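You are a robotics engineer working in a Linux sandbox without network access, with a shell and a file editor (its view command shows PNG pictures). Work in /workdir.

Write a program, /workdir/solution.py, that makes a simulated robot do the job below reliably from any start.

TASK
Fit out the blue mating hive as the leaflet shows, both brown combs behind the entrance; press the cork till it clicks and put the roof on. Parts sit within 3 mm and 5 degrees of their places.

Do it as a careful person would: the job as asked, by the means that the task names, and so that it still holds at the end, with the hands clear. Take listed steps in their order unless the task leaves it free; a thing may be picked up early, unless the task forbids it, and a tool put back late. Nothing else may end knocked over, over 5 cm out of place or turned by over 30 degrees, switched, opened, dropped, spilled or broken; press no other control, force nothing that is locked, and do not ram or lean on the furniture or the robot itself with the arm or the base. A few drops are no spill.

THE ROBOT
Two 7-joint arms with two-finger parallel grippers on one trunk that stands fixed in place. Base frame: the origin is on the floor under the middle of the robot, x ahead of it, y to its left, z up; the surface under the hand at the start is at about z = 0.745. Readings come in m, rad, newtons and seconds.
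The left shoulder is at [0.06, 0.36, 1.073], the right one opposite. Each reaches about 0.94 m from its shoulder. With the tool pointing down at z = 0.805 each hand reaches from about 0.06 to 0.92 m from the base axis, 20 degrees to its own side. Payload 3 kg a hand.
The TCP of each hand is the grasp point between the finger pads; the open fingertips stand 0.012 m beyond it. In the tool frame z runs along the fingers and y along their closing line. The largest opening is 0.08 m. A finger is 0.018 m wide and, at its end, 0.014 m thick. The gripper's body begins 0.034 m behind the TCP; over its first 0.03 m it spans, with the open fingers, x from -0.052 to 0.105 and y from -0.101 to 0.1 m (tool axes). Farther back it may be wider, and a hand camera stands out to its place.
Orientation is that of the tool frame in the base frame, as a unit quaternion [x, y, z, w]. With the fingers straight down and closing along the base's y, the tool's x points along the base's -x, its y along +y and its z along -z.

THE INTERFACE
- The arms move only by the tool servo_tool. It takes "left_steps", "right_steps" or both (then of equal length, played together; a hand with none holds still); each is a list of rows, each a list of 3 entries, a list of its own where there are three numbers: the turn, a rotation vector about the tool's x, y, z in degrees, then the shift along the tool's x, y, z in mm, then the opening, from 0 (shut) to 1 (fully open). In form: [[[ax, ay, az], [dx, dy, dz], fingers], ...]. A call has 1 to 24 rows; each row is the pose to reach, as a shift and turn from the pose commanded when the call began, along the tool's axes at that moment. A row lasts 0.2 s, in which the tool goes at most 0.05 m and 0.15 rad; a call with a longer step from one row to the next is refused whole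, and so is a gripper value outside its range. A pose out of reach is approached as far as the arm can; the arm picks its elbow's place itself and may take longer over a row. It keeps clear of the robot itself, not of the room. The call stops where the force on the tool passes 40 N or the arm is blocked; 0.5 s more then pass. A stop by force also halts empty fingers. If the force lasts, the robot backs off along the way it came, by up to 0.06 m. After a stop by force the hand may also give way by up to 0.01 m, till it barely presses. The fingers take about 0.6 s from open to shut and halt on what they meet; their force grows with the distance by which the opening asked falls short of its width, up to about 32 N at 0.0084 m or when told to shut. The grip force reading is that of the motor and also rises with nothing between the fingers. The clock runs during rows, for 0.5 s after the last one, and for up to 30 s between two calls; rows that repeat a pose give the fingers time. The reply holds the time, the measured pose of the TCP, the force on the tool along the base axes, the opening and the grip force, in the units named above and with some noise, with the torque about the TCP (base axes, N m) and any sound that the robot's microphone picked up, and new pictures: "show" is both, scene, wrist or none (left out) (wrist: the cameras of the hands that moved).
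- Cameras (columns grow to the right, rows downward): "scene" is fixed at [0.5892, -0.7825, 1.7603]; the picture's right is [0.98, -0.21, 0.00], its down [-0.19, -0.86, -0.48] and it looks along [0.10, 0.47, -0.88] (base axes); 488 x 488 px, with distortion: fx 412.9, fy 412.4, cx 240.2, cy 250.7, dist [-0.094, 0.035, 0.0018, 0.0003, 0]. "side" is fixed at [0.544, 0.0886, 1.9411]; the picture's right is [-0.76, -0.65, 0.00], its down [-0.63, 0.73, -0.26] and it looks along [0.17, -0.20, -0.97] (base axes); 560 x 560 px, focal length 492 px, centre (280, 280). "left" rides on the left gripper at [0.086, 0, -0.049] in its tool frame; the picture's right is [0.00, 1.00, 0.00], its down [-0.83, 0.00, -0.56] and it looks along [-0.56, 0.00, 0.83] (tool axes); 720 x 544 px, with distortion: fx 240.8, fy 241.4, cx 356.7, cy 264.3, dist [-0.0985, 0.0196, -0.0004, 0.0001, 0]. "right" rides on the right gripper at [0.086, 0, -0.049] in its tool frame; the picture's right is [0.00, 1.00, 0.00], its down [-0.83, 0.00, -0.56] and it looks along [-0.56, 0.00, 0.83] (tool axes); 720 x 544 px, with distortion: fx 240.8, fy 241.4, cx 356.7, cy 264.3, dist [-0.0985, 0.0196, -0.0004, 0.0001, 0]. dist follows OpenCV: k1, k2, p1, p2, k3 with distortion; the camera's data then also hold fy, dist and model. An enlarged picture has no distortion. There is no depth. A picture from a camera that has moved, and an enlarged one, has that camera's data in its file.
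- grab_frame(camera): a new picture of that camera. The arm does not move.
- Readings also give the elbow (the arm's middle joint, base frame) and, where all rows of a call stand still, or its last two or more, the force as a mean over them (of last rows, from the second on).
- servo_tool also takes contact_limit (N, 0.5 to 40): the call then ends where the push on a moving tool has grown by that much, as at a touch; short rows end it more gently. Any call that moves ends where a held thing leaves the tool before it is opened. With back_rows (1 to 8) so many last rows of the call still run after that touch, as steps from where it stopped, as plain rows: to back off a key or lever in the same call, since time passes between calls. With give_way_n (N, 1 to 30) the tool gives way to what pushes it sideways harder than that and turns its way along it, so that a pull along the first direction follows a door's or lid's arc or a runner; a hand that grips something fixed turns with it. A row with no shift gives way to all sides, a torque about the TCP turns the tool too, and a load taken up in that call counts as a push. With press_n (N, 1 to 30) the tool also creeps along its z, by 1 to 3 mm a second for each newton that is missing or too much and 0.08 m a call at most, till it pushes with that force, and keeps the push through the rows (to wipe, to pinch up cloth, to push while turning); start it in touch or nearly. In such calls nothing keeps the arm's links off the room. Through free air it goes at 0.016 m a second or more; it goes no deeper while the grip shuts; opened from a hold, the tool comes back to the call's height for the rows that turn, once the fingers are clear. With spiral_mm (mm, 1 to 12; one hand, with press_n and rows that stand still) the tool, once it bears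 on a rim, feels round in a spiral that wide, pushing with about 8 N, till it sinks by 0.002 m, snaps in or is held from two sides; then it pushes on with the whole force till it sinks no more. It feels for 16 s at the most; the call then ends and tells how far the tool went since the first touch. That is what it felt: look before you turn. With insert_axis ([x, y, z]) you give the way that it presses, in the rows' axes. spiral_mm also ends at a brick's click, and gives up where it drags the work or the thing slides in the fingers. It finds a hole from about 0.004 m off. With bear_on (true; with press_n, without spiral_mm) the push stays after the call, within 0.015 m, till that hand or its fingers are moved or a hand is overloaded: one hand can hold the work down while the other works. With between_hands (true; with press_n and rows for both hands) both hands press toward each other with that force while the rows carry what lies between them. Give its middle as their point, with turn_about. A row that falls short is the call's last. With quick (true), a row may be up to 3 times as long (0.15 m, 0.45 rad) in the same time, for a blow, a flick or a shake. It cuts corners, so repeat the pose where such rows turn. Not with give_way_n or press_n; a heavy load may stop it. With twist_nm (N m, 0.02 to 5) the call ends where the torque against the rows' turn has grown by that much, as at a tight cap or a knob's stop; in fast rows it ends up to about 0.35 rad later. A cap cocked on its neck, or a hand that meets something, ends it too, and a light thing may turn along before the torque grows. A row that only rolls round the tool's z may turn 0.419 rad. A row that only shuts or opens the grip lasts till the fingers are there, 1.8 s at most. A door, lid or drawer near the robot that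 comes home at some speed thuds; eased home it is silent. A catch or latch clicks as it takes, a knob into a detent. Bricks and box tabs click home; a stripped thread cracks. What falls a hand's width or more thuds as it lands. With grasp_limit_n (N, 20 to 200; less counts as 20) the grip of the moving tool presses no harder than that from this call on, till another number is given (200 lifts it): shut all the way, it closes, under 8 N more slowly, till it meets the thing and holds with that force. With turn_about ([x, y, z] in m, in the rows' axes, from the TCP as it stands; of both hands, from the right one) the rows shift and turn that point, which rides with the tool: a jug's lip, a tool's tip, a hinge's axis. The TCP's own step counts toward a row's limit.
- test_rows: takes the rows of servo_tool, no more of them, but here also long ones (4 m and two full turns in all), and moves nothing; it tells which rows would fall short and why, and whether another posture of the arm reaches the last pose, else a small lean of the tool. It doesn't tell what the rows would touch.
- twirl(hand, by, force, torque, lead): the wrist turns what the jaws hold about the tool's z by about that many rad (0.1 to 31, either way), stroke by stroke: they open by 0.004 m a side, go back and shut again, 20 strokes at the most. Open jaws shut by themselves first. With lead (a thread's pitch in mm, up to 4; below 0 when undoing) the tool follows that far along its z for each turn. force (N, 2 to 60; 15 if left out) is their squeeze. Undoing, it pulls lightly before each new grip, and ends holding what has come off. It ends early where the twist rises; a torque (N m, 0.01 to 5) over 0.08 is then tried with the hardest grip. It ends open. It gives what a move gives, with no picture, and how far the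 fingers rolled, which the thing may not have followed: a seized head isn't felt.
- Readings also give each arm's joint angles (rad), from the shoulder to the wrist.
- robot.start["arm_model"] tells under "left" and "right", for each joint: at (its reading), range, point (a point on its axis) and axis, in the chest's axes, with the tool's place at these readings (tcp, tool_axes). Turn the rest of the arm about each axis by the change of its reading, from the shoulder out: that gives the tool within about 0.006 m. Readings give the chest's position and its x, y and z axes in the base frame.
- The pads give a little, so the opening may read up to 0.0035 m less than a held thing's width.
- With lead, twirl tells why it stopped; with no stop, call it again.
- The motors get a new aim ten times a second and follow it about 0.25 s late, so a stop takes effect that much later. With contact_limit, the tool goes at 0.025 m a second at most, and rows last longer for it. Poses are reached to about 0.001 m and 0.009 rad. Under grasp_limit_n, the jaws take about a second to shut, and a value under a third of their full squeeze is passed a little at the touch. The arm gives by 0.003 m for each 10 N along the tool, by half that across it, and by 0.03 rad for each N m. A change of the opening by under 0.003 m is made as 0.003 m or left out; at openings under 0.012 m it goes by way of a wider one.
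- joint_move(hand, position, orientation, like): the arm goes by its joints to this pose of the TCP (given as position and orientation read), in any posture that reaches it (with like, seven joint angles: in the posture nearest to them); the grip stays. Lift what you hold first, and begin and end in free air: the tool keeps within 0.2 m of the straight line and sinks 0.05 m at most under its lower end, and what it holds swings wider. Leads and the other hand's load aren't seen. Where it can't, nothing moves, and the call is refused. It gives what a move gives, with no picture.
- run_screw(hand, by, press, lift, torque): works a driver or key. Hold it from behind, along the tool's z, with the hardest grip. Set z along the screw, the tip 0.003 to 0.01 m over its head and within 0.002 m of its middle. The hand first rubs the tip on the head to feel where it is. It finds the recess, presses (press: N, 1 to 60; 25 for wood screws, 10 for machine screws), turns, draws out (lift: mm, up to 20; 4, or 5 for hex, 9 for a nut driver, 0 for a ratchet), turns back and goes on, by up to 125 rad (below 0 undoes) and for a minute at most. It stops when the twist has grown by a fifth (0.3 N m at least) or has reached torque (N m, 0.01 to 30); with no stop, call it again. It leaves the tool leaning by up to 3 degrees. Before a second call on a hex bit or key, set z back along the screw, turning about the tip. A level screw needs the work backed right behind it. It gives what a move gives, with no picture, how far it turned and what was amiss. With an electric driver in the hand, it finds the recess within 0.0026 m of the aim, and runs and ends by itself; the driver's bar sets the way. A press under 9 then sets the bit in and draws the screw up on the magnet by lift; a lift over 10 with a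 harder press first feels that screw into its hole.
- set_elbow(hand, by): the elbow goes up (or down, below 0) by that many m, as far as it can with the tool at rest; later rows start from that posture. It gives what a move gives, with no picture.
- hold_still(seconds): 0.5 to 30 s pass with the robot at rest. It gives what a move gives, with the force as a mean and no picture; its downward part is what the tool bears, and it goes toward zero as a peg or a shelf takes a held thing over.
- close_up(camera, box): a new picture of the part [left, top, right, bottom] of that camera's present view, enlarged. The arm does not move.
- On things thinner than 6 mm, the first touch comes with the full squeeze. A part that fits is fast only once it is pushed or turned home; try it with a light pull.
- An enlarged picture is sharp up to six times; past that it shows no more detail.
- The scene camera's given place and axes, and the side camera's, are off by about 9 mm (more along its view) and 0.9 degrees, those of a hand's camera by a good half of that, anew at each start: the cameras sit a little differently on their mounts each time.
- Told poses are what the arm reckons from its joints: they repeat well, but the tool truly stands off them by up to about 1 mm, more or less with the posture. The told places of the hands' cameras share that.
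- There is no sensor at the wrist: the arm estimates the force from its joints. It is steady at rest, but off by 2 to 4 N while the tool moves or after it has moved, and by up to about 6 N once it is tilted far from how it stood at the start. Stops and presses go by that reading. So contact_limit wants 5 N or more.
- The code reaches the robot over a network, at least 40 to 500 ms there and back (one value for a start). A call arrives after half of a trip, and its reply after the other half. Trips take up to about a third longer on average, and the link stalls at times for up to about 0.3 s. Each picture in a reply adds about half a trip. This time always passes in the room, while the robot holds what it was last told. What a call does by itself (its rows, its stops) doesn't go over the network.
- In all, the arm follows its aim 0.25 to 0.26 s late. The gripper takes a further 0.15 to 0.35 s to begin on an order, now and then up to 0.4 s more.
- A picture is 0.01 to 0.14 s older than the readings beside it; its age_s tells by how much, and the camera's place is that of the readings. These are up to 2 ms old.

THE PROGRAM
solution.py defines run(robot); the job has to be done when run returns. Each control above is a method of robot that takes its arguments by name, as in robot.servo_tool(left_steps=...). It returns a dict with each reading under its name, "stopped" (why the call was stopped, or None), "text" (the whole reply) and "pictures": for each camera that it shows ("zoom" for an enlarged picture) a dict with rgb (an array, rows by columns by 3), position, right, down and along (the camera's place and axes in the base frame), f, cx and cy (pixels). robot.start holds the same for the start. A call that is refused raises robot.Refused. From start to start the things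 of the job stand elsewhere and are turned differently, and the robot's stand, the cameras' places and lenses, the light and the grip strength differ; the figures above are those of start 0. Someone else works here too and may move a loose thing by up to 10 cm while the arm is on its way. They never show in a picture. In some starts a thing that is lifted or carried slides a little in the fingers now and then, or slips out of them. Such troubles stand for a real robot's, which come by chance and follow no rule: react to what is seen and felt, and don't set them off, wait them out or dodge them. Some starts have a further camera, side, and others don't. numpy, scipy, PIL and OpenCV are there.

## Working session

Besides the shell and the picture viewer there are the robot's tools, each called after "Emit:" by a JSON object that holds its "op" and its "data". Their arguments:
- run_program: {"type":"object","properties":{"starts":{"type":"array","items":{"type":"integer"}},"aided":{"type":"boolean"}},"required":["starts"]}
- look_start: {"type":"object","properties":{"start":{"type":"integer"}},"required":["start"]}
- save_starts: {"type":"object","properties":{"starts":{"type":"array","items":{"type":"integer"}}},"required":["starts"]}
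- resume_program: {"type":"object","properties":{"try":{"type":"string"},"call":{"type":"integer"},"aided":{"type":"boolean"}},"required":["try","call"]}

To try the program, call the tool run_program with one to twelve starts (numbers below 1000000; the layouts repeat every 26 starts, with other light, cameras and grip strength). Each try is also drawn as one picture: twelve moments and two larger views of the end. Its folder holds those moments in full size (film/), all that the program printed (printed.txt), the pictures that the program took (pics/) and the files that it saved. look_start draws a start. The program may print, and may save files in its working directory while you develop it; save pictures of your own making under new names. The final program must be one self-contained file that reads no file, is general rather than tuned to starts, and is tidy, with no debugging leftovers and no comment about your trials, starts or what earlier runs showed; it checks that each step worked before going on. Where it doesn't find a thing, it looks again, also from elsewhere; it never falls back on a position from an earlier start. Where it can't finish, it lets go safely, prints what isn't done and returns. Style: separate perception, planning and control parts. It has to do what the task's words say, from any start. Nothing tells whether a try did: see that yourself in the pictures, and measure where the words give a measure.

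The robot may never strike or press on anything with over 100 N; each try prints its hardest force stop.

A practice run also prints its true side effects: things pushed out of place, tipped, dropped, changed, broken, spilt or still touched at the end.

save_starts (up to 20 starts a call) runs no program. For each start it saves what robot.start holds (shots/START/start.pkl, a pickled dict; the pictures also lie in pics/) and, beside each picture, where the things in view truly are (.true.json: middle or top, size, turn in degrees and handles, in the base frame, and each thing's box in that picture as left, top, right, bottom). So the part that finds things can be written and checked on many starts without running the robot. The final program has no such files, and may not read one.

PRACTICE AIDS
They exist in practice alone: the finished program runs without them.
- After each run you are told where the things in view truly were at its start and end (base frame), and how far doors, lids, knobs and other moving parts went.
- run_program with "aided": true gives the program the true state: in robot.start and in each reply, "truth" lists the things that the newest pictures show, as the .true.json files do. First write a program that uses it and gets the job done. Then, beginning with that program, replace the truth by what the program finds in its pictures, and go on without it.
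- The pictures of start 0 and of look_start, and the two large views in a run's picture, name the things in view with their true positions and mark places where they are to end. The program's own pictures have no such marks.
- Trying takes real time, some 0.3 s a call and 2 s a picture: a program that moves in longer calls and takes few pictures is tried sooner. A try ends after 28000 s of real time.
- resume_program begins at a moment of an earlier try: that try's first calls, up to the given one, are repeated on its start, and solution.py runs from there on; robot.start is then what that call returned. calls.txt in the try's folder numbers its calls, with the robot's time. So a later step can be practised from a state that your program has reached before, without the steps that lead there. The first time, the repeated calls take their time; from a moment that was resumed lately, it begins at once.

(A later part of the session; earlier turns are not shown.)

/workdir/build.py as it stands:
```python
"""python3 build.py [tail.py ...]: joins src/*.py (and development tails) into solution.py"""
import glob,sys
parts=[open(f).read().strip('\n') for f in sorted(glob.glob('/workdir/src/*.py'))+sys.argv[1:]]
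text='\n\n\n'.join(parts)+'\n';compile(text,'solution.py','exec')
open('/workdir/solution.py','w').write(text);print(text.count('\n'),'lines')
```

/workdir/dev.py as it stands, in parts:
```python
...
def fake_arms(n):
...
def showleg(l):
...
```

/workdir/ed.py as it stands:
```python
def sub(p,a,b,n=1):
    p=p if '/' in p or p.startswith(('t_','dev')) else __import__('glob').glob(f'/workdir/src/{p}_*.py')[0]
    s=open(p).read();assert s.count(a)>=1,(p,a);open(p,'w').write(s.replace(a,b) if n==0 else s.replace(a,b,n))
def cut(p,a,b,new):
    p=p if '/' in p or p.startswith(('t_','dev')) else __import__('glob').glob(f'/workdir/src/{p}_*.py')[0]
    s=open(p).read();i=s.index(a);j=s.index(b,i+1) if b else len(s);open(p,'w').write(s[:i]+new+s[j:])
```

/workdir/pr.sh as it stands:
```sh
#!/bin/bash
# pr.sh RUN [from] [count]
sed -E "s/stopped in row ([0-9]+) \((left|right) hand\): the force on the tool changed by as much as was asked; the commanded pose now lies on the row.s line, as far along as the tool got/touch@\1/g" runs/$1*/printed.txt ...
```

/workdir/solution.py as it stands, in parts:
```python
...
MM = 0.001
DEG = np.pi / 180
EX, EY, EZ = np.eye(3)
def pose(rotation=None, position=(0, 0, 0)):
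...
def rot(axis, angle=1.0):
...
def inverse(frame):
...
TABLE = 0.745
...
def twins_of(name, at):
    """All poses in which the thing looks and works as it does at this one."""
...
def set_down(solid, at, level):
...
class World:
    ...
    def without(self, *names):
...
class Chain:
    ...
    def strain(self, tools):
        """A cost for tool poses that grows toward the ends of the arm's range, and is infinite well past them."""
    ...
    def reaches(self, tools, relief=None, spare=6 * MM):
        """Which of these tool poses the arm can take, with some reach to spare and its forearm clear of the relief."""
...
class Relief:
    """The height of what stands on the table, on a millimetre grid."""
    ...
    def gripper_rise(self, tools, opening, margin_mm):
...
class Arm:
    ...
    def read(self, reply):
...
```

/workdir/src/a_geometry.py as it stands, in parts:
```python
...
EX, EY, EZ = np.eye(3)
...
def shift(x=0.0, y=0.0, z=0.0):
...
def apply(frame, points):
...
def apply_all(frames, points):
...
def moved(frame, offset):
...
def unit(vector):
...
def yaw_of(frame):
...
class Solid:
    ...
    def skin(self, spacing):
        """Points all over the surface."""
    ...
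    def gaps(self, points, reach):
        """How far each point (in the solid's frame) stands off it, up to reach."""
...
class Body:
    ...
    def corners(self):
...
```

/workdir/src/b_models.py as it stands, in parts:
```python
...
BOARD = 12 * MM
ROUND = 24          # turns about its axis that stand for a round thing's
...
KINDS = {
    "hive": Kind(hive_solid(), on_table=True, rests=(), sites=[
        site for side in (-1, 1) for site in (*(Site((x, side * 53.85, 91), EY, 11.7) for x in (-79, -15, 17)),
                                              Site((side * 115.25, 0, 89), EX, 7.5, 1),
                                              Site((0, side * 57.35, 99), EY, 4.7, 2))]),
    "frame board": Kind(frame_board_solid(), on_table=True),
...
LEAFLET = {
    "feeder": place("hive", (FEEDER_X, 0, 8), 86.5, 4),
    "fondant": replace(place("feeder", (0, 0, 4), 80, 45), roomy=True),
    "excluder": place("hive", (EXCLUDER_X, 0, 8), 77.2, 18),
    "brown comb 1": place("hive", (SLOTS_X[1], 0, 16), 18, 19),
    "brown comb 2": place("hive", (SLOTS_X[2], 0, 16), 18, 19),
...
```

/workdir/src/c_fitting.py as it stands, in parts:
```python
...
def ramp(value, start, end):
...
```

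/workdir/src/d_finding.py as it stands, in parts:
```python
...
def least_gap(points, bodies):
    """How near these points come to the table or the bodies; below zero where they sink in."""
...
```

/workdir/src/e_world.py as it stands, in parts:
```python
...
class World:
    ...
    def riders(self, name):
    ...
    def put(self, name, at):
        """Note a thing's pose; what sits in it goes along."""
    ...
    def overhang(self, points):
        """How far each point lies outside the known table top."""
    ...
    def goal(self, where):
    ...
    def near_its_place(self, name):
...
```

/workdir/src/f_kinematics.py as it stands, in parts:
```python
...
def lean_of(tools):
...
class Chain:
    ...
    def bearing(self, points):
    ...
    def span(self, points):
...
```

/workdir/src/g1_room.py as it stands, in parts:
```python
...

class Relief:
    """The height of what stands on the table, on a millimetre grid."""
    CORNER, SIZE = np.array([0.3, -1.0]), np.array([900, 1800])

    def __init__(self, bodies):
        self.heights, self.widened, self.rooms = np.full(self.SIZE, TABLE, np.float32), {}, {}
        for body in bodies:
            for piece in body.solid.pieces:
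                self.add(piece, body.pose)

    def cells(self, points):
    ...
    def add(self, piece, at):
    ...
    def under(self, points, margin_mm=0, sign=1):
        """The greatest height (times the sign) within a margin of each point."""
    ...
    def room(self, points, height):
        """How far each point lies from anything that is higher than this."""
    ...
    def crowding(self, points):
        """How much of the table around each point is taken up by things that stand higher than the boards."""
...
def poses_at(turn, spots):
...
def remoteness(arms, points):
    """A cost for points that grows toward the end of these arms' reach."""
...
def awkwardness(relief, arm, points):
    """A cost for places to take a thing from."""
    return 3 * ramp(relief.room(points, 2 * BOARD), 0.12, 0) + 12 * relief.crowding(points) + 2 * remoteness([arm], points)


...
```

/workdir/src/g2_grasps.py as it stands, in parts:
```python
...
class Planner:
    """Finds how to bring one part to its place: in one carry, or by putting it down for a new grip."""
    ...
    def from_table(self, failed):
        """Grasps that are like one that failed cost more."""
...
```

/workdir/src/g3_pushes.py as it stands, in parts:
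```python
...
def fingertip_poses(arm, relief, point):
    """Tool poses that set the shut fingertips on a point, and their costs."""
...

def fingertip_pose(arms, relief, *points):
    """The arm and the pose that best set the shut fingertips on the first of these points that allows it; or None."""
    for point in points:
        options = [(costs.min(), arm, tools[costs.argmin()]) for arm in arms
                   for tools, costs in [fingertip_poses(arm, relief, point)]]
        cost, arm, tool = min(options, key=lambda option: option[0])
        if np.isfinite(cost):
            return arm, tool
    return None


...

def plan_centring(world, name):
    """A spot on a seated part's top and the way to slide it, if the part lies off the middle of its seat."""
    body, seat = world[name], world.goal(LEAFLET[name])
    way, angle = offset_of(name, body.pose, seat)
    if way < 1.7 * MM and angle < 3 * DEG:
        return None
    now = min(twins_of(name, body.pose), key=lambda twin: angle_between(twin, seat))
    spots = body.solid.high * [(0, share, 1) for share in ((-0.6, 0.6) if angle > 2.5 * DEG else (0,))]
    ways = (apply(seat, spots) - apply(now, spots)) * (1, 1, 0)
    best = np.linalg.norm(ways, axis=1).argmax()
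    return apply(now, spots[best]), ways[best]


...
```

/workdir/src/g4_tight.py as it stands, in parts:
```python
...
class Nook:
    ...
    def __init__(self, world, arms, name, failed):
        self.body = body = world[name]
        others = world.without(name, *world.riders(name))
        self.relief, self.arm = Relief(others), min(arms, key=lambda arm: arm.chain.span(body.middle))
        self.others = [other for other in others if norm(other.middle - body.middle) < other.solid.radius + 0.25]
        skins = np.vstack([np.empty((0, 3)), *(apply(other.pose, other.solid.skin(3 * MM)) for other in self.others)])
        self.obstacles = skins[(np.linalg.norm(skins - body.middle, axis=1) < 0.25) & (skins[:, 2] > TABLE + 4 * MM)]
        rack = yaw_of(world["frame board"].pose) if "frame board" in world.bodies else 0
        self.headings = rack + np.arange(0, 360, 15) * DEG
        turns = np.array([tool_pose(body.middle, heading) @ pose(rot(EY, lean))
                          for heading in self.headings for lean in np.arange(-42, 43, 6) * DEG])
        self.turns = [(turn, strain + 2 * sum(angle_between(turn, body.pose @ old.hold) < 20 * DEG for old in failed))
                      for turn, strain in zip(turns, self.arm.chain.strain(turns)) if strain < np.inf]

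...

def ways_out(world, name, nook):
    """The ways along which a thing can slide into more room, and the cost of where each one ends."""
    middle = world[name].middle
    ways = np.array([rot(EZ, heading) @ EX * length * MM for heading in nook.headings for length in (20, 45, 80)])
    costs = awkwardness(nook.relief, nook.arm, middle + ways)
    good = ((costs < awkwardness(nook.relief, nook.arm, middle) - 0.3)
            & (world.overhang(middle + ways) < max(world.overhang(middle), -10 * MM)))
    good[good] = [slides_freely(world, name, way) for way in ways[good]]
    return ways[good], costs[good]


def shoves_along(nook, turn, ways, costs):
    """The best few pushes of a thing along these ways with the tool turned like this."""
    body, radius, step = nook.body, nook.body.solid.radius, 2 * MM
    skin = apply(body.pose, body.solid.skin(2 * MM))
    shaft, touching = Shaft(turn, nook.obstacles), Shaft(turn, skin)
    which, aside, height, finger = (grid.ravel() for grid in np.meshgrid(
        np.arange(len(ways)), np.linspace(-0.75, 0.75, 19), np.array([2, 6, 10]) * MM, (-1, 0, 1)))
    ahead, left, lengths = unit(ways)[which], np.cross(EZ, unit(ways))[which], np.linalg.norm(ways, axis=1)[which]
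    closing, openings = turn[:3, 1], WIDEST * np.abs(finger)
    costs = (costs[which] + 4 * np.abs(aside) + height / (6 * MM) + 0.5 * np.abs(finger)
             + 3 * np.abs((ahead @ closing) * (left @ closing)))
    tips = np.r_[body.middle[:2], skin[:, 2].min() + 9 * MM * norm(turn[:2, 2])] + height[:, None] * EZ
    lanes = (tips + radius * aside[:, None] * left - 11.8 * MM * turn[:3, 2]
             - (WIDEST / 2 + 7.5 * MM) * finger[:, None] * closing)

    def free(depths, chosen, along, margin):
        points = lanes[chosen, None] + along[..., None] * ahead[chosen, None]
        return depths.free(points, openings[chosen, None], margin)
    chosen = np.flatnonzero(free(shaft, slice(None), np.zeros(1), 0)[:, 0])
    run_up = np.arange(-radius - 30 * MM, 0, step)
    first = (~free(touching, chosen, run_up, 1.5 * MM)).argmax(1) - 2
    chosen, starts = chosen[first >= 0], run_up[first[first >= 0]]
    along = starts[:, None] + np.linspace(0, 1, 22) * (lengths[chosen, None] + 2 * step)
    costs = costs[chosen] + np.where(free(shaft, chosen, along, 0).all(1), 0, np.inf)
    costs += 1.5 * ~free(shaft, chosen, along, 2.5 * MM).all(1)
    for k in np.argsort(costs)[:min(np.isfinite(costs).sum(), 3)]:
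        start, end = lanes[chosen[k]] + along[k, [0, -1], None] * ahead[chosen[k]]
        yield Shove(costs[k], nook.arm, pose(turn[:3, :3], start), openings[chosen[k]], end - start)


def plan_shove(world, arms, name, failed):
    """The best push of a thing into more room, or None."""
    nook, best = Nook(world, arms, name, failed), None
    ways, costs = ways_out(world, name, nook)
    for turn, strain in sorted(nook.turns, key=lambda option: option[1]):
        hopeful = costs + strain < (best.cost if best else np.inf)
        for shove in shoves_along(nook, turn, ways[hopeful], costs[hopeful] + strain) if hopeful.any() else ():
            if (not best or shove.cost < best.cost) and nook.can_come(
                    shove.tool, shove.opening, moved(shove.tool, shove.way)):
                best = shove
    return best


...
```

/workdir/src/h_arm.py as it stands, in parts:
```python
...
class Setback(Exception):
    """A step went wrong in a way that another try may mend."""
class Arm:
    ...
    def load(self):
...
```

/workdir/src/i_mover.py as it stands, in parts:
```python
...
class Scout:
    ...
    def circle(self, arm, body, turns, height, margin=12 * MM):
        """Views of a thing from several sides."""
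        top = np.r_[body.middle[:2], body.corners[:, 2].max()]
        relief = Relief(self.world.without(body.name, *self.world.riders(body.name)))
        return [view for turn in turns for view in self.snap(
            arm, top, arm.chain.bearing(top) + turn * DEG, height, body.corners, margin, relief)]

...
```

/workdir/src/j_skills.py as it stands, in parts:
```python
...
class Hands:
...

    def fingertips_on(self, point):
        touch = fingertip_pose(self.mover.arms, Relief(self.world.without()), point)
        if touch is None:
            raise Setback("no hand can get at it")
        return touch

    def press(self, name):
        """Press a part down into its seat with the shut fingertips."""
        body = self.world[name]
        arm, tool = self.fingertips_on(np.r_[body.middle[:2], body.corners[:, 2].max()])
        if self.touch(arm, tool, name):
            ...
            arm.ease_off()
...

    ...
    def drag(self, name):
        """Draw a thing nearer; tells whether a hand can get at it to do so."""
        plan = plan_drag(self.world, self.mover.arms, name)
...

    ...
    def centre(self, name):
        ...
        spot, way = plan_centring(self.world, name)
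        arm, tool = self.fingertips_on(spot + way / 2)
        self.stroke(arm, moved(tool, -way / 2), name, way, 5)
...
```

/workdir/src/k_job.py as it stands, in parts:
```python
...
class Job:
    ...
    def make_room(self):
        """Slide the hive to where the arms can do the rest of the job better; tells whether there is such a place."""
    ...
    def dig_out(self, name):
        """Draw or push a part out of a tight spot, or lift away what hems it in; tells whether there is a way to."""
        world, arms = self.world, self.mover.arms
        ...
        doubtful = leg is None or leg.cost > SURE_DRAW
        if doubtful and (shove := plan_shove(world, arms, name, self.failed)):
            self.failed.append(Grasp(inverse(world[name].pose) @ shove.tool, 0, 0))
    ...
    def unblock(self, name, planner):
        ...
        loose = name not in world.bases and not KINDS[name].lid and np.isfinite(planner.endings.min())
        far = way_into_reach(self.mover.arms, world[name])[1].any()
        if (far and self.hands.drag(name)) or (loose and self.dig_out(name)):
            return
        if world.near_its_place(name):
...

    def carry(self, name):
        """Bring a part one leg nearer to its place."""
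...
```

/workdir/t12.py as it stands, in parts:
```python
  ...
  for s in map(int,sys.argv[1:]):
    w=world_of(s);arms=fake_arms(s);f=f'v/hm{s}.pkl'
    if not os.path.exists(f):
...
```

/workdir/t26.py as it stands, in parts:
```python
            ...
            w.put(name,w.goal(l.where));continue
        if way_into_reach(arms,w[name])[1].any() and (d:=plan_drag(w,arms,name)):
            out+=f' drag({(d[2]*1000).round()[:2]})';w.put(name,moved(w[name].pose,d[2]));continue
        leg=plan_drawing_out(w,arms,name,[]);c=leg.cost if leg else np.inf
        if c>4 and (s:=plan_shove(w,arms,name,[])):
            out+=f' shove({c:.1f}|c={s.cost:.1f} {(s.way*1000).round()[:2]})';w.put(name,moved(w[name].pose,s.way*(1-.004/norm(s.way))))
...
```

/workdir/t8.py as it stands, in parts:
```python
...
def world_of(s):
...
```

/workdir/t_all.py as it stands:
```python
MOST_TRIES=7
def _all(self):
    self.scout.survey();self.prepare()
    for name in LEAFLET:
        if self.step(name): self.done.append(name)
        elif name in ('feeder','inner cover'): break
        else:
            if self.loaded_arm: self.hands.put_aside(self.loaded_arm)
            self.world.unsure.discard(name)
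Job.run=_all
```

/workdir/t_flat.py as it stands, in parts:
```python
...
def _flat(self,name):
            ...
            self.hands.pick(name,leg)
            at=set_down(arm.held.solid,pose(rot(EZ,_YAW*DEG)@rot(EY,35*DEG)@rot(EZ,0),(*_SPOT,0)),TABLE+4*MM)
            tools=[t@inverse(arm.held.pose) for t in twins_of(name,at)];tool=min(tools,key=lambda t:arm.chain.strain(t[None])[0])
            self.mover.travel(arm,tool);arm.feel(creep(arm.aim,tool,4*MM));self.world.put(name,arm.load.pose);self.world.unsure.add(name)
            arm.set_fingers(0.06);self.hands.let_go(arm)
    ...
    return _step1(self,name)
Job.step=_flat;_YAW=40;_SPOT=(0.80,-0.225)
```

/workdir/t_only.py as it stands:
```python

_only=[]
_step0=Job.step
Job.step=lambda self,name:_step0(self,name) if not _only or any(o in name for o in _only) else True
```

Emit:
{"op": "resume_program", "data": {"try": "026_start0", "call": 204, "aided": true}}

```text
start 0: the program ran to its end; ended at 562 s after 22 calls; force stops 0; side effects: none; picture: runs/030_start0/film.png
truly, at the start (base frame, m): mating hive body middle [0.718, -0.041, 0.795], turned 115.0 degrees; yellow foundation frame middle [0.807, -0.416, 0.804], turned -87.0 degrees; brown comb frame middle [0.815, -0.545, 0.804], turned -87.0 degrees; brown comb frame middle [0.805, -0.373, 0.804], turned -87.0 degrees; yellow foundation frame middle [0.81, -0.459, 0.804], turned -87.0 degrees; yellow foundation frame middle [0.812, -0.502, 0.804], turned -87.0 degrees; queen excluder middle [0.802, -0.32, 0.799], turned -87.0 degrees; hive feeder middle [0.663, -0.651, 0.77], turned 127.0 degrees; bee fondant middle [0.668, -0.441, 0.79], turned -93.0 degrees; entrance gate middle [0.594, -0.309, 0.751], turned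 -9.0 degrees; inner cover middle [0.72, 0.27, 0.767], turned -90.0 degrees; queen cell holder middle [0.658, -0.39, 0.78], turned -64.0 degrees; hive roof middle [0.87, 0.27, 0.788], turned -90.0 degrees; feed hole cork middle [0.692, -0.332, 0.794], turned -87.0 degrees; frame board middle [0.744, -0.439, 0.79], turned -87.0 degrees; hive roof board middle [0.8, 0.27, 0.751], turned -90.0 degrees
truly, at the end (base frame, m): mating hive body middle [0.718, -0.041, 0.795], turned 115.0 degrees; yellow foundation frame middle [0.747, -0.132, 0.799], turned -64.0 degrees; brown comb frame middle [0.734, -0.103, 0.799], turned -65.0 degrees; brown comb frame middle [0.721, -0.074, 0.799], turned -65.0 degrees; yellow foundation frame middle [0.706, -0.046, 0.799], turned -65.0 degrees; yellow foundation frame middle [0.812, -0.502, 0.804], turned -87.0 degrees; queen excluder middle [0.684, 0.001, 0.795], turned -65.0 degrees; hive feeder middle [0.671, 0.03, 0.795], turned -66.0 degrees; bee fondant middle [0.671, 0.03, 0.79], turned -65.0 degrees; entrance gate middle [0.594, -0.309, 0.751], turned -8.0 degrees; inner cover middle [0.72, 0.27, 0.767], turned -90.0 degrees; queen cell holder middle [0.658, -0.39, 0.78], turned -64.0 degrees; hive roof middle [0.87, 0.27, 0.788], turned -90.0 degrees; feed hole cork middle [0.692, -0.332, 0.794], turned -87.0 degrees; frame board middle [0.744, -0.439, 0.79], turned -87.0 degrees
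                                                                                                                                                                                                                                                                                                                                                                                                                                                                                                                                                                                                                                                                                                                                                                                                                                                                                                                                                                                                                                                                                                                                                                                                                                                                                                                                                                                                                                                                                                                                                                                                                                                                                                                                                                                                                                                                                                                                                                                                                                                                                                                                                                                                                                                                                                                                                                                                                                                                                                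                                                                                     
[226 82s] end
```

```bash
cd /workdir; ./pr.sh 030 1 200 | grep -v '^ *$'; cat /tmp/t23/frame.txt
```

```text
[204 1s] from_table -> r c=3.7 w=18 tcp=[0, -1, 77] lean=15 hd=3 to hive lean=15 hd=25
[206 6s] follow yellow frame 2 True 0.80/229 [-0.6  0.7 -0.3] [ 0.5 -0.  -0.2]  true[-0.7 -0.1  1.6] tilt 1/0
[208 9s] follow yellow frame 2 True 0.78/240 [-0.   0.3 -0.3] [-0.   0.   0.1]  true[-0.3 -0.1  1.3] tilt 1/0
[210 15s] grip -> width 17.3 F [ 0.3 -0.3 -0.7]
[212 27s]    reply None right hand out of reach, approached as far as the arm can: row 11 (row 11: the arm is stretched; short by 0.011 m and 0.105 rad) F [ 0.7 -0.6 -0.8] z 969.3
the right arm did not get there: out of reach
[212 27s] step =========== yellow frame 2 [ 0.3  0.3 -0.2] [0.  1.1 0.1]
[212 27s] from_hand -> r c=3.4 w=18 tcp=[0, -1, 77] lean=11 hd=63 to hive lean=15 hd=25
[215 37s] follow hive True 0.83/1524 [-0.3  0.5  0.1] [-0.1  0.1 -0. ]  true[-1.7 -0.9  0.4] tilt 0/0
[216 39s] pin 0.68 [-0.9  0.1  0.8] [ 0.06 -0.15 -0.13]
[216 41s] load yellow frame 2 0.60/584 [ 0.7 -0.1 -1.2] [0.2 0.9 0. ]  true[-1.7 -0.5  1.2] tilt 1/1
[218 53s] follow hive True 0.64/711 [0.1 0.2 0.1] [-0.   0.1 -0.1]  true[-1.9 -0.8  0.6] tilt 0/0
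[219 54s] pin 0.65 [-0.9  0.2  0.7] [ 0.06 -0.2  -0.06]
[219 56s] load yellow frame 2 0.41/397 [ 0.5 -0.1 -0.4] [ 0.2  0.1 -0.3]  true[-1.9 -0.7  1.7] tilt 1/0
[221 66s] insert -> True above seat [-0.4 -0.1 17.8] [-0.4  0.1 -0.1] F [ 0.8 -1.2 -1.2]
[224 73s] follow hive True 0.80/1531 [-0.3 -0.3 -0.5] [ 0.  -0.1  0. ]  true[-1.5 -1.   0. ] tilt 0/0
[224 73s] SEAT yellow frame 2 0.38/92 off 1.0mm 0.0deg [-0. -1. -0.] [-0.  0.  0.]  true[-2.3 -0.9  1. ] tilt 0/0
[224 73s] share yellow frame 2 0.65
The hive is fitted out.
[226 82s] end
0 [ 686. -475.  765.] -105: DRAW c=2.3 w=13 DRAW c=0.7 w=14 [r c=23.4 w=12 tcp=[-8, 58, 72] lean=45 hd=-106 -> None] [r c=8.7 w=18 tcp=[0, -4, 76] lean=37 hd=-45 -> hive] 49s
1 [796.  50. 753.] -48: drag([-6. 14.]) shove(4.6|c=7.6 [ 36. -33.]) drag([-20.  26.]) drag([-15.   6.]) shove(4.6|c=7.0 [ 48. -10.]) drag([-33.   4.]) shove(4.4|c=5.6 [ 36. -33.]) drag([-24.  31.]) 35s
```

```bash
cd /workdir && python3 - <<'E'
s=open('t_flat.py').read()
a=s.index("            at=set_down");b=s.index("            self.mover.travel")
s=s[:a]+'''            tools=np.array([t@inverse(arm.held.pose) for yaw in range(0,360,20) for t in twins_of(name,set_down(arm.held.solid,pose(rot(EZ,yaw*DEG)@rot(EY,25*DEG),(*_SPOT,0)),TABLE+4*MM))])
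            R=Relief(self.world.without());ok=arm.chain.reaches(tools,R)&(R.gripper_rise(tools,.06,3)<0);tool=tools[np.where(ok,arm.chain.strain(tools),99).argmin()];print(ok.sum())
'''+s[b:]
s=s.replace("(0.80,-0.225)","(0.80,-0.23)")
open('t_flat.py','w').write(s)
E
python3 mkres.py 026_start0 'yellow frame 2' 'yellow frame 2' t_flat.py; sed -i 's/MOST_TRIES=7/MOST_TRIES=9/' t_all.py solution.py
```

```text
2986 lines
resume 026_start0 call 204
```

Emit:
{"op": "resume_program", "data": {"try": "026_start0", "call": 204, "aided": true}}

```text
start 0: the program ran to its end; ended at 966 s after 163 calls; force stops 0; side effects: none; picture: runs/031_start0/film.png
truly, at the start (base frame, m): mating hive body middle [0.718, -0.041, 0.795], turned 115.0 degrees; yellow foundation frame middle [0.807, -0.416, 0.804], turned -87.0 degrees; brown comb frame middle [0.815, -0.545, 0.804], turned -87.0 degrees; brown comb frame middle [0.805, -0.373, 0.804], turned -87.0 degrees; yellow foundation frame middle [0.81, -0.459, 0.804], turned -87.0 degrees; yellow foundation frame middle [0.812, -0.502, 0.804], turned -87.0 degrees; queen excluder middle [0.802, -0.32, 0.799], turned -87.0 degrees; hive feeder middle [0.663, -0.651, 0.77], turned 127.0 degrees; bee fondant middle [0.668, -0.441, 0.79], turned -93.0 degrees; entrance gate middle [0.594, -0.309, 0.751], turned -9.0 degrees; inner cover middle [0.72, 0.27, 0.767], turned -90.0 degrees; queen cell holder middle [0.658, -0.39, 0.78], turned -64.0 degrees; hive roof middle [0.87, 0.27, 0.788], turned -90.0 degrees; feed hole cork middle [0.692, -0.332, 0.794], turned -87.0 degrees; frame board middle [0.744, -0.439, 0.79], turned -87.0 degrees; hive roof board middle [0.8, 0.27, 0.751], turned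 -90.0 degrees
truly, at the end (base frame, m): mating hive body middle [0.718, -0.041, 0.795], turned 115.0 degrees; yellow foundation frame middle [0.747, -0.132, 0.799], turned -64.0 degrees; brown comb frame middle [0.734, -0.103, 0.799], turned -65.0 degrees; brown comb frame middle [0.721, -0.074, 0.799], turned -65.0 degrees; yellow foundation frame middle [0.707, -0.045, 0.799], turned 115.0 degrees; yellow foundation frame middle [0.812, -0.502, 0.804], turned -87.0 degrees; queen excluder middle [0.684, 0.001, 0.795], turned -65.0 degrees; hive feeder middle [0.671, 0.03, 0.795], turned -66.0 degrees; bee fondant middle [0.671, 0.03, 0.79], turned -65.0 degrees; entrance gate middle [0.594, -0.309, 0.751], turned -8.0 degrees; inner cover middle [0.72, 0.27, 0.767], turned -90.0 degrees; queen cell holder middle [0.658, -0.39, 0.78], turned -64.0 degrees; hive roof middle [0.87, 0.27, 0.788], turned -90.0 degrees; feed hole cork middle [0.692, -0.332, 0.794], turned -87.0 degrees; frame board middle [0.744, -0.439, 0.79], turned -87.0 degrees
                                                                                                                                                                                                                                                                                                                                                                                                                                                                                                                                                                                                                                                                                                                                                                                                                                                                                                                                                                                                                                                                                                                                                                                                                                                                                                                                                                                 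                                                                                                                                                                                                                                                                                                                                                                                                                                                                                                                                                                                                                                                                                                                                                                                                                                                                                                                                                                                                                                                                                                                                                                                                   
[367 638s] end
```

```bash
cd /workdir; ./pr.sh 031 1 200 | grep -v '^ *$'; cat /tmp/t23/frame.txt
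```

```text
[204 1s] from_table -> r c=3.7 w=18 tcp=[0, -1, 77] lean=15 hd=3 to hive lean=15 hd=25
[206 6s] follow yellow frame 2 True 0.77/228 [-0.8  0.8 -0.4] [ 0.5  0.2 -0.1]  true[-0.6 -0.   1.4] tilt 1/0
[208 9s] follow yellow frame 2 True 0.78/241 [ 0.1  0.3 -0.2] [ 0.  -0.1  0. ]  true[-0.3 -0.   1.3] tilt 1/0
[210 14s] grip -> width 17.3 F [-0.7 -1.3 -0.5]
3
[217 45s] step =========== yellow frame 2 [ 0.3  0.3 -0.2] [-0.2  0.7  0.3]
[221 54s] locate yellow frame 2 0.60  [ 808. -252.  753.] yaw 94  true[-1.  -0.6 -0.1] tilt 86/87
[225 68s] locate yellow frame 2 0.66  [ 808. -252.  753.] yaw 93  true[-0.8 -0.6 -0.2] tilt 86/87
[225 68s] from_table -> NONE
[225 82s] shove r c=4.3 o=0.0 at [ 742. -270.  763.] lean 12 hd 108 way [80. 26.  0.]
[227 102s] follow yellow frame 2 True 0.70/405 [-0.5 -0.1 -0.2] [-0.3  0.1  1. ]  true[-0.9 -0.4 -0.6] tilt 86/87
[237 133s] locate yellow frame 2 0.63  [ 842. -193.  751.] yaw 93  true[-0.3 -0.3 -1.6] tilt 86/87
[241 146s] locate yellow frame 2 0.63  [ 841. -194.  753.] yaw -88  true[-1.  -0.8 -0.1] tilt 86/87
[241 146s] from_table -> NONE
[241 146s] drag yellow frame 2
[241 147s] stroke yellow frame 2 [-13.61 -20.97   0.  ] lean 20
[243 154s] follow yellow frame 2 True 0.70/372 [ 1.6 -0.7 -0.3] [-0.2 -1.2  0. ]  true[-1.6 -0.6 -0.9] tilt 85/87
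[245 164s]    reply touch@12 touch@12 F [-0.2  0.3  0.7] z 779.8
[254 185s] locate yellow frame 2 0.64  [ 829. -215.  752.] yaw 91  true[-0.5 -0.8 -0.6] tilt 85/87
[258 198s] locate yellow frame 2 0.64  [ 828. -215.  753.] yaw 90  true[-0.5 -0.5  0.3] tilt 87/87
[258 198s] from_table -> NONE
[258 198s] drag yellow frame 2
[258 199s] stroke yellow frame 2 [-22.52 -10.85   0.  ] lean 20
[260 205s] follow yellow frame 2 True 0.69/369 [-2.1  0.7  0.1] [-0.1  1.3  1.3]  true[-1.3 -0.7 -0.9] tilt 85/87
[263 215s]    reply touch@11 touch@11 F [-0.1 -0.6  2.1] z 770.5
[272 237s] locate yellow frame 2 0.66  [ 806. -225.  752.] yaw 91  true[-0.3 -0.5 -0.6] tilt 86/87
[276 250s] locate yellow frame 2 0.69  [ 806. -225.  753.] yaw 90  true[-0.3 -0.5 -0.2] tilt 86/87
[276 250s] from_table -> NONE
[276 253s] draw_out c=0.8 w=14 lean=18 hd=-12
[278 265s] follow yellow frame 2 True 0.69/385 [-0.6  0.1 -0.3] [-0.2  0.2  0.5]  true[-0.6 -0.2 -0.7] tilt 86/87
[280 271s] follow yellow frame 2 True 0.72/468 [-0.4 -0.2  0.2] [-0.4  0.1  0.2]  true[-0.6 -0.5 -1. ] tilt 86/87
[282 277s] grip -> width 11.1 F [ 1.5  0.5 -1.7]
[283 283s] put_aside yellow frame 2
[292 340s] locate yellow frame 2 0.74  [ 685. -517.  764.] yaw -11  true[-1.2  0.  -1.2] tilt 86/87
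[297 359s] locate yellow frame 2 0.68  [ 685. -517.  764.] yaw -12  true[-1.2 -0.2 -0.8] tilt 85/87
[297 367s] from_table -> r c=23.4 w=12 tcp=[-8, 58, 72] lean=45 hd=-104 to None lean=46 hd=48
[300 385s] follow yellow frame 2 True 0.78/393 [ 0.1 -1.1 -0.3] [-0.  -0.9 -1.2]  true[-1.2 -1.3 -1.3] tilt 86/87
[302 391s] follow yellow frame 2 True 0.77/339 [-0.2  0.6  0.1] [0.4 0.5 0.5]  true[-1.2 -1.  -1.1] tilt 86/87
[304 398s] grip -> width 11.1 F [ 1.2 -1.8  3.5]
[305 404s]    reply stopped in row 10 (right hand): the held thing left the tool; the commanded pose is now the measured one heard: thud | stopped in row 10 (right hand): the held thing left
yellow frame 2: the right arm did not get there: stopped in row 10 (right hand): the held thing left the tool; the commanded pose is now the measured one
[309 414s] locate yellow frame 2 0.69  [ 685. -513.  765.] yaw -13  true[-0.7  0.  -0.4] tilt 85/87
[314 430s] locate yellow frame 2 0.71  [ 686. -513.  765.] yaw -13  true[-0.5  0.2 -0.4] tilt 86/87
[314 438s] from_table -> r c=25.3 w=12 tcp=[-10, 60, 72] lean=45 hd=-105 to None lean=46 hd=48
[317 459s] follow yellow frame 2 True 0.73/366 [-0.8 -0.7 -0.4] [ 0.3 -0.6 -1.4]  true[-0.4 -0.8 -1.6] tilt 86/87
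[319 465s] follow yellow frame 2 True 0.78/340 [-0.   0.1  0.3] [0.3 0.7 0.6]  true[-0.7 -0.8 -1.1] tilt 86/87
[321 470s] grip -> width 10.8 F [ 1.  -1.7  0.7]
[326 492s] load yellow frame 2 0.70/305 [-1.7  0.6  0.5] [ 0.3 -0.3  1.4]  true[-0.4 -0.4 -0.3] tilt 83/83
[328 504s] load yellow frame 2 0.71/315 [-0.2  0.   0.2] [0.2 0.3 0.2]  true[-0.2 -0.   0.5] tilt 82/82
[330 509s] insert -> True above seat [0.7 0.4 0.3] [-0.1  0.   0.3] F [-0.3 -0.4  0.7]
[336 525s] locate yellow frame 2 0.63  [ 660. -241.  794.] yaw 47  true[-0.7 -0.5  0.3] tilt 82/82
[341 544s] locate yellow frame 2 0.63  [ 660. -241.  794.] yaw 47  true[-0.7 -0.5  0.4] tilt 82/82
[341 545s] from_table -> r c=8.6 w=18 tcp=[0, -4, 76] lean=37 hd=-43 to hive lean=45 hd=25
[344 555s] follow yellow frame 2 True 0.76/281 [ 0.4 -2.4  1.8] [-0.7  0.1  0. ]  true[ 1.1 -1.6 -1.2] tilt 81/82
[346 561s] follow yellow frame 2 True 0.74/235 [ 0.4 -0.1  1.1] [-1.7 -0.4  0.2]  true[ 1.9 -2.1  0. ] tilt 79/82
[348 566s] grip -> width 17.5 F [ 1.4 -1.   0.5]
[352 587s] follow hive True 0.81/946 [-0.3  0.8 -0.2] [-0.3  0.1 -0. ]  true[-2.1 -1.1  0.2] tilt 0/0
[353 589s] pin 0.69 [-1.7  0.3  1.1] [ 0.12 -0.12  0.01]
[353 590s] load yellow frame 2 0.61/495 [ 3.3 -0.1 -0.7] [0.6 2.5 0.3]  true[-1.7 -1.2  1.2] tilt 3/3
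[355 602s] follow hive True 0.69/37 [ 0.  -0.2 -0.2] [ 0.1 -0.  -0. ]  true[-1.8 -1.  -0. ] tilt 0/0
[356 603s] pin 0.55 [ 0.9  1.1 -0.7] [ 0.23 -0.47  0.09]
[356 604s] load yellow frame 2 0.66/228 [-0.2 -0.1  0.5] [ 0.1 -0.2  0.2]  true[-1.9 -1.1  1. ] tilt 1/0
[358 611s] insert -> True above seat [-0.2  0.8 15.4] [ 0.4 -0.2  0.3] F [-0.8 -1.1 -1.1]
[361 619s] follow hive True 0.81/925 [-0.2  0.7 -0.2] [0.3 0.  0. ]  true[-2.4 -1.4 -0.1] tilt 0/0
[361 619s] SEAT yellow frame 2 0.31/88 off 0.5mm 0.0deg [ 0.3 -0.4 -0. ] [-0.  0. -0.]  true[-3.5 -2.3  1. ] tilt 0/0
[361 619s] share yellow frame 2 0.44
[366 633s] follow hive True 0.67/3695 [ 0.1 -1.4  0.3] [ 0.1 -0.1  0. ]  true[-1.1 -0.7  0.2] tilt 0/0
[366 634s] SEAT yellow frame 2 0.29/660 off 1.2mm 0.0deg [0.2 1.1 0. ] [ 0.  0. -0.]  true[-0.8 -1.   1.3] tilt 0/0
[366 634s] share yellow frame 2 0.76
The hive is fitted out.
[367 638s] end
0 [ 686. -475.  765.] -105: DRAW c=2.3 w=13 DRAW c=0.7 w=14 [r c=23.4 w=12 tcp=[-8, 58, 72] lean=45 hd=-106 -> None] [r c=8.7 w=18 tcp=[0, -4, 76] lean=37 hd=-45 -> hive] 49s
1 [796.  50. 753.] -48: drag([-6. 14.]) shove(4.6|c=7.6 [ 36. -33.]) drag([-20.  26.]) drag([-15.   6.]) shove(4.6|c=7.0 [ 48. -10.]) drag([-33.   4.]) shove(4.4|c=5.6 [ 36. -33.]) drag([-24.  31.]) 35s
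2 [ 780. -410.  765.] -96: shove(inf|c=9.6 [ 18. -16.]) STUCK 34s
3 [ 630. -240.  753.] -127: [l c=22.0 w=12 tcp=[-10, 60, 72] lean=45 hd=142 -> None] [r c=7.0 w=18 tcp=[0, -4, 76] lean=37 hd=45 -> hive] 8s
4 [ 889. -214.  753.] -142: drag([-66. -12.]) drag([-25.   2.]) DRAW c=1.0 w=13 [r c=20.5 w=12 tcp=[8, 58, 72] lean=45 hd=159 -> None] [l c=5.9 w=18 tcp=[0, -4, 76] lean=37 hd=-90 -> hive] 19s
5 [ 859. -191.  753.] -37: drag([-31. -28.]) drag([-25.  -5.]) STUCK 3s
6 [ 916. -120.  753.] 150: drag([-80. -82.]) drag([-19. -17.]) DRAW c=3.0 w=14 [r c=20.4 w=12 tcp=[8, 58, 72] lean=45 hd=151 -> None] [l c=5.9 w=18 tcp=[0, -4, 76] lean=37 hd=-90 -> hive] 25s
7 [887. -35. 753.] -109: STUCK 3s
8 [807.  47. 753.] -118: drag([-8. 19.]) STUCK 10s
9 [829.  49. 753.] -48: drag([-30.  12.]) shove(4.1|c=5.6 [ 36. -33.]) drag([-23.  31.]) drag([-18.   2.]) shove(4.2|c=7.1 [ 36. -33.]) drag([-20.  27.]) drag([-15.   6.]) shove(4.1|c=7.0 [ 48. -10.]) 35s
10 [ 764. -418.  765.] 60: clear(yellow frame 3,inf) shove(inf|c=6.1 [  4. -84.]) shove(inf|c=8.3 [22. 44.]) STUCK 78s
11 [ 815. -193.  753.] -44: shove(inf|c=4.8 [80. 26.]) drag([-57. -53.]) drag([-25.  -4.]) STUCK 13s
12 [ 601. -175.  753.] -16: DRAW c=0.4 w=14 [r c=20.2 w=12 tcp=[8, 58, 72] lean=45 hd=135 -> None] [l c=5.9 w=18 tcp=[0, -4, 76] lean=37 hd=-90 -> hive] 25s
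13 [874. -13. 753.] -13: STUCK 3s
14 [ 829. -220.  753.] -54: drag([-25.  -4.]) STUCK 2s
15 [ 783. -412.  765.] 18: shove(inf|c=10.4 [ 18. -16.]) STUCK 25s
```

```bash
cd /workdir && python3 - <<'E'
from ed import *
cut('g3','def fingertip_pose(arms','def plan_centring','''def fingertip_pose(arms, relief, point):
    """The arm and the tool pose that best set the shut fingertips on a point."""
    options = [(costs.min(), arm, tools[costs.argmin()]) for arm in arms
               for tools, costs in [fingertip_poses(arm, relief, point)]]
    cost, arm, tool = min(options, key=lambda option: option[0])
    if np.isinf(cost):
        raise Setback("no hand can get at it")
    return arm, tool


def way_into_reach(arms, body, least=0.0):
    """The arm nearest to a thing, and the way toward it that brings the thing into easy reach."""
    arm = min(arms, key=lambda arm: arm.chain.span(body.middle))
    return arm, -rot(EZ, arm.chain.bearing(body.middle)) @ EX * max(arm.chain.span(body.middle) - EASY_SPAN, least)


def slides_freely(world, name, way):
    body = world[name]
    path = poses_at(moved(body.pose, EZ * 3 * MM), np.linspace(0.1, 1, 10)[:, None] * way)
    points = apply_all(path, body.solid.skin(body.solid.radius / 8))
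    return least_gap(points, world.without(name, *world.riders(name))) > 0


def headings_of(world):
    """Directions all round, among them those along and across the rack."""
    rack = yaw_of(world["frame board"].pose) if "frame board" in world.bodies else 0
    return rack + np.arange(0, 360, 15) * DEG


def ways_out(world, arm, name, lengths):
    """The ways along which a thing can slide to a handier place, and the cost of each place; the best first."""
    middle, relief = world[name].middle, Relief(world.without(name, *world.riders(name)))
    ways = np.array([rot(EZ, heading) @ EX * length for heading in headings_of(world) for length in lengths])
    costs = awkwardness(relief, arm, middle + ways)
    good = ((costs < awkwardness(relief, arm, middle) - 0.3)
            & (world.overhang(middle + ways) < max(world.overhang(middle), -10 * MM)))
    order = [k for k in np.argsort(costs) if good[k] and slides_freely(world, name, ways[k])]
    return ways[order], costs[order]


def leading_spots(body, way):
    """Points on a thing's top, a little short of the edge that goes ahead along this way."""
    points = body.middle + np.arange(0, body.solid.radius, 4 * MM)[:, None] * unit(way)
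    points[:, 2] = Relief([body]).under(points)
    on_top = points[body.solid.gaps(apply(inverse(body.pose), points), 5 * MM) < 1 * MM]
    return on_top[np.argsort(np.abs(np.arange(len(on_top)) - (len(on_top) - 6)))[:11:2]]


def plan_drag(world, arms, name):
    """The arm, its pose for pressing on a thing's top, and the way along which the thing is to trail it; or None."""
    relief, others = Relief(world.without()), Relief(world.without(name, *world.riders(name)))
    arm, straight = way_into_reach(arms, world[name], 25 * MM)
    for way in [straight] if KINDS[name].lid else ways_out(world, arm, name, (0.03, 0.06, 0.1, 0.15))[0][:12]:
        for point in leading_spots(world[name], way):
            tools, costs = fingertip_poses(arm, relief, point)
            for share in (0.25, 0.5, 0.75, 1):
                able = np.flatnonzero(np.isfinite(costs))
                onward = shift(*share * way) @ tools[able]
                if len(able):
                    costs[able[(others.gripper_rise(onward, 0, 3) > 0) | ~arm.chain.reaches(onward, others)]] = np.inf
            if np.isfinite(costs.min()):
                return arm, tools[costs.argmin()], way
    return None


''')
sub('g1','''    return 3 * ramp(relief.room(points, 2 * BOARD), 0.12, 0) + 12 * relief.crowding(points) + 2 * remoteness([arm], points)
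''','''    return (3 * ramp(relief.room(points, 2 * BOARD), 0.12, 0) + 12 * relief.crowding(points)
            + 2 * remoteness([arm], points) + 40 * np.maximum(arm.chain.span(points) - EASY_SPAN + 0.02, 0))
''')
sub('g1','''

class Relief:''','''
EASY_SPAN = 0.775       # up to this far from its shoulder, a hand can point straight down


class Relief:''')
cut('g4','def ways_out(','def shoves_along','')
sub('g4','ways, costs = ways_out(world, name, nook)','ways, costs = ways_out(world, nook.arm, name, (0.02, 0.045, 0.08))')
cut('g4','        rack = yaw_of(','        turns = ','')
sub('g4','for heading in self.headings for','for heading in headings_of(world) for')
cut('j','    def fingertips_on(','    def press(','')
sub('j','''        arm, tool = self.fingertips_on(np.r_[body.middle[:2], body.corners[:, 2].max()])''','''        top = np.r_[body.middle[:2], body.corners[:, 2].max()]
        arm, tool = fingertip_pose(self.mover.arms, Relief(self.world.without()), top)''')
sub('j','self.fingertips_on(spot + way / 2)','fingertip_pose(self.mover.arms, Relief(self.world.without()), spot + way / 2)')
sub('j','"""Draw a thing nearer; tells whether a hand can get at it to do so."""','"""Draw a thing to a handier place; tells whether a hand can get at it to do so."""')
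sub('k','''        if doubtful and (shove :=''','''        if doubtful and KINDS[name].spins != ROUND and self.hands.drag(name):
            return True
        if doubtful and (shove :=''')
sub('k','"""Draw or push a part out of a tight spot,','"""Draw, drag or push a part out of a tight spot,')
cut('k','        far = way_into_reach','    def carry(','''        if self.dig_out(name) if loose else KINDS[name].lid and far and self.hands.drag(name):
            return
        if world.near_its_place(name):
            self.hands.press(name)
            world.unsure.add(name)
        elif not (self.make_room() or self.hands.drag(name)):
            world.unsure.add(name)
            raise Setback("no hand can get at it")

''')
sub('k','''        if self.dig_out(name) if loose else KINDS[name].lid and far and self.hands.drag(name):
''','''        far = way_into_reach(self.mover.arms, world[name])[1].any()
        if (loose and self.dig_out(name)) or (far and self.hands.drag(name)):
''')
s=open('t26.py').read()
a=s.index("        if way_into_reach");b=s.index("        leg=plan_drawing_out");c=s.index("        if c>4 and (s:=")
s=s[:a]+s[b:c]+s[a:b].replace("way_into_reach(arms,w[name])[1].any()","c>4")+s[c:]
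open('t26.py','w').write(s)
E
cat > t21.py <<'E'
from t12 import *
for s in (0,1,2,3,4,5,7,8,9,10):
    w=world_of(s);arms=fake_arms(s);w.put('hive',pickle.load(open(f'v/hm{s}.pkl','rb')))
    for n,pl in LEAFLET.items():
        if KINDS[n].lid:
            l=Planner(w,arms,n,pl).from_table([])
            if l is None:
                d=plan_drag(w,arms,n);print(s,n,d and (d[0].side,round(lean_of(d[1])/DEG),(d[2]*1000).round()),end=' ')
                if d: w.put(n,moved(w[n].pose,d[2]));print(showleg(Planner(w,arms,n,pl).from_table([])))
                else: print()
        w.put(n,w.goal(pl));w.bases[n]=pl.base
E
(OMP_NUM_THREADS=1 nohup python3 t26.py 'yellow frame 2' '[1,2,5,7,8,9,10,11,13,14,15]' > /tmp/t23/frame.txt 2>&1 &); python3 t21.py; sleep 60; cat /tmp/t23/frame.txt
```

```text
0 roof ('left', 20, array([-40.,   4.,   0.])) l c=4.4 w=16 tcp=[-1, 0, 58] lean=16 hd=-90 -> hive
2 roof ('left', 40, array([-122.,   40.,    0.])) l c=5.4 w=16 tcp=[-1, 0, 58] lean=14 hd=-89 -> hive
3 roof ('left', 30, array([-109.,   22.,    0.])) l c=3.9 w=16 tcp=[-4, 0, 60] lean=29 hd=-141 -> hive
4 roof ('left', 30, array([-100.,   27.,    0.])) l c=5.2 w=16 tcp=[-1, 0, 58] lean=16 hd=-91 -> hive
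7 roof ('left', 30, array([-119.,   29.,    0.])) l c=5.9 w=16 tcp=[4, 0, 60] lean=30 hd=-77 -> hive
8 roof ('left', 30, array([-88.,   9.,   0.])) l c=4.4 w=16 tcp=[-1, 0, 58] lean=15 hd=-90 -> hive
10 roof ('left', 40, array([-128.,   19.,    0.])) l c=4.9 w=16 tcp=[-4, 0, 60] lean=32 hd=-110 -> hive
1 [796.  50. 753.] -48: STUCK 5s
2 [ 780. -410.  765.] -96: shove(inf|c=9.6 [ 18. -16.]) STUCK 40s
5 [ 859. -191.  753.] -37: drag([-50. -33.]) STUCK 3s
7 [887. -35. 753.] -109: STUCK 17s
```

```bash
cd /workdir && ls && wc -l src/* && cat mk.py build.py && ps aux | grep python | head
```

```text
base.py
br.sh
build.py
dev.py
ed.py
f2.py
f3.py
f4.py
f5.py
f6.py
f7.py
f_hive.py
mk.py
mkres.py
pics
pr.sh
runs
s1.py
s2.py
s3.py
s4.py
s5.py
shots
solution.py
src
start0
t1.py
t10.py
t11.py
t12.py
t13.py
t14.py
t15.py
t16.py
t17.py
t18.py
t19.py
t2.py
t20.py
t21.py
t22.py
t23.py
t24.py
t25.py
t26.py
t3.py
t4.py
t5.py
t6.py
t7.py
t8.py
t9.py
t_all.py
t_drop.py
t_flat.py
t_log.py
t_nudge.py
t_only.py
t_res.py
t_survey.py
tools_ba.py
tools_mont.py
tools_rect.py
tools_truth.py
v
   234 src/a_geometry.py
   254 src/b_models.py
   285 src/c_fitting.py
   228 src/d_finding.py
   232 src/e_world.py
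   133 src/f_kinematics.py
   172 src/g1_room.py
   203 src/g2_grasps.py
   148 src/g3_pushes.py
   211 src/g4_tight.py
   135 src/h_arm.py
   197 src/i_mover.py
   192 src/j_skills.py
   181 src/k_job.py
  2805 total
"""python3 mk.py STEP ...: builds solution.py with logs, doing only these steps (all if none)"""
import sys,os
only=sys.argv[1:]
open('t_only.py','w').write(f'''
_only={only!r}
_step0=Job.step
Job.step=lambda self,name:_step0(self,name) if not _only or any(o in name for o in _only) else True
''')
os.system('python3 build.py t_all.py t_log.py t_only.py')
"""python3 build.py [tail.py ...]: joins src/*.py (and development tails) into solution.py"""
import glob,sys
parts=[open(f).read().strip('\n') for f in sorted(glob.glob('/workdir/src/*.py'))+sys.argv[1:]]
text='\n\n\n'.join(parts)+'\n';compile(text,'solution.py','exec')
open('/workdir/solution.py','w').write(text);print(text.count('\n'),'lines')
agent     8635  0.0  0.0   4320  2652 ?        S    12:23   0:00 grep python
```

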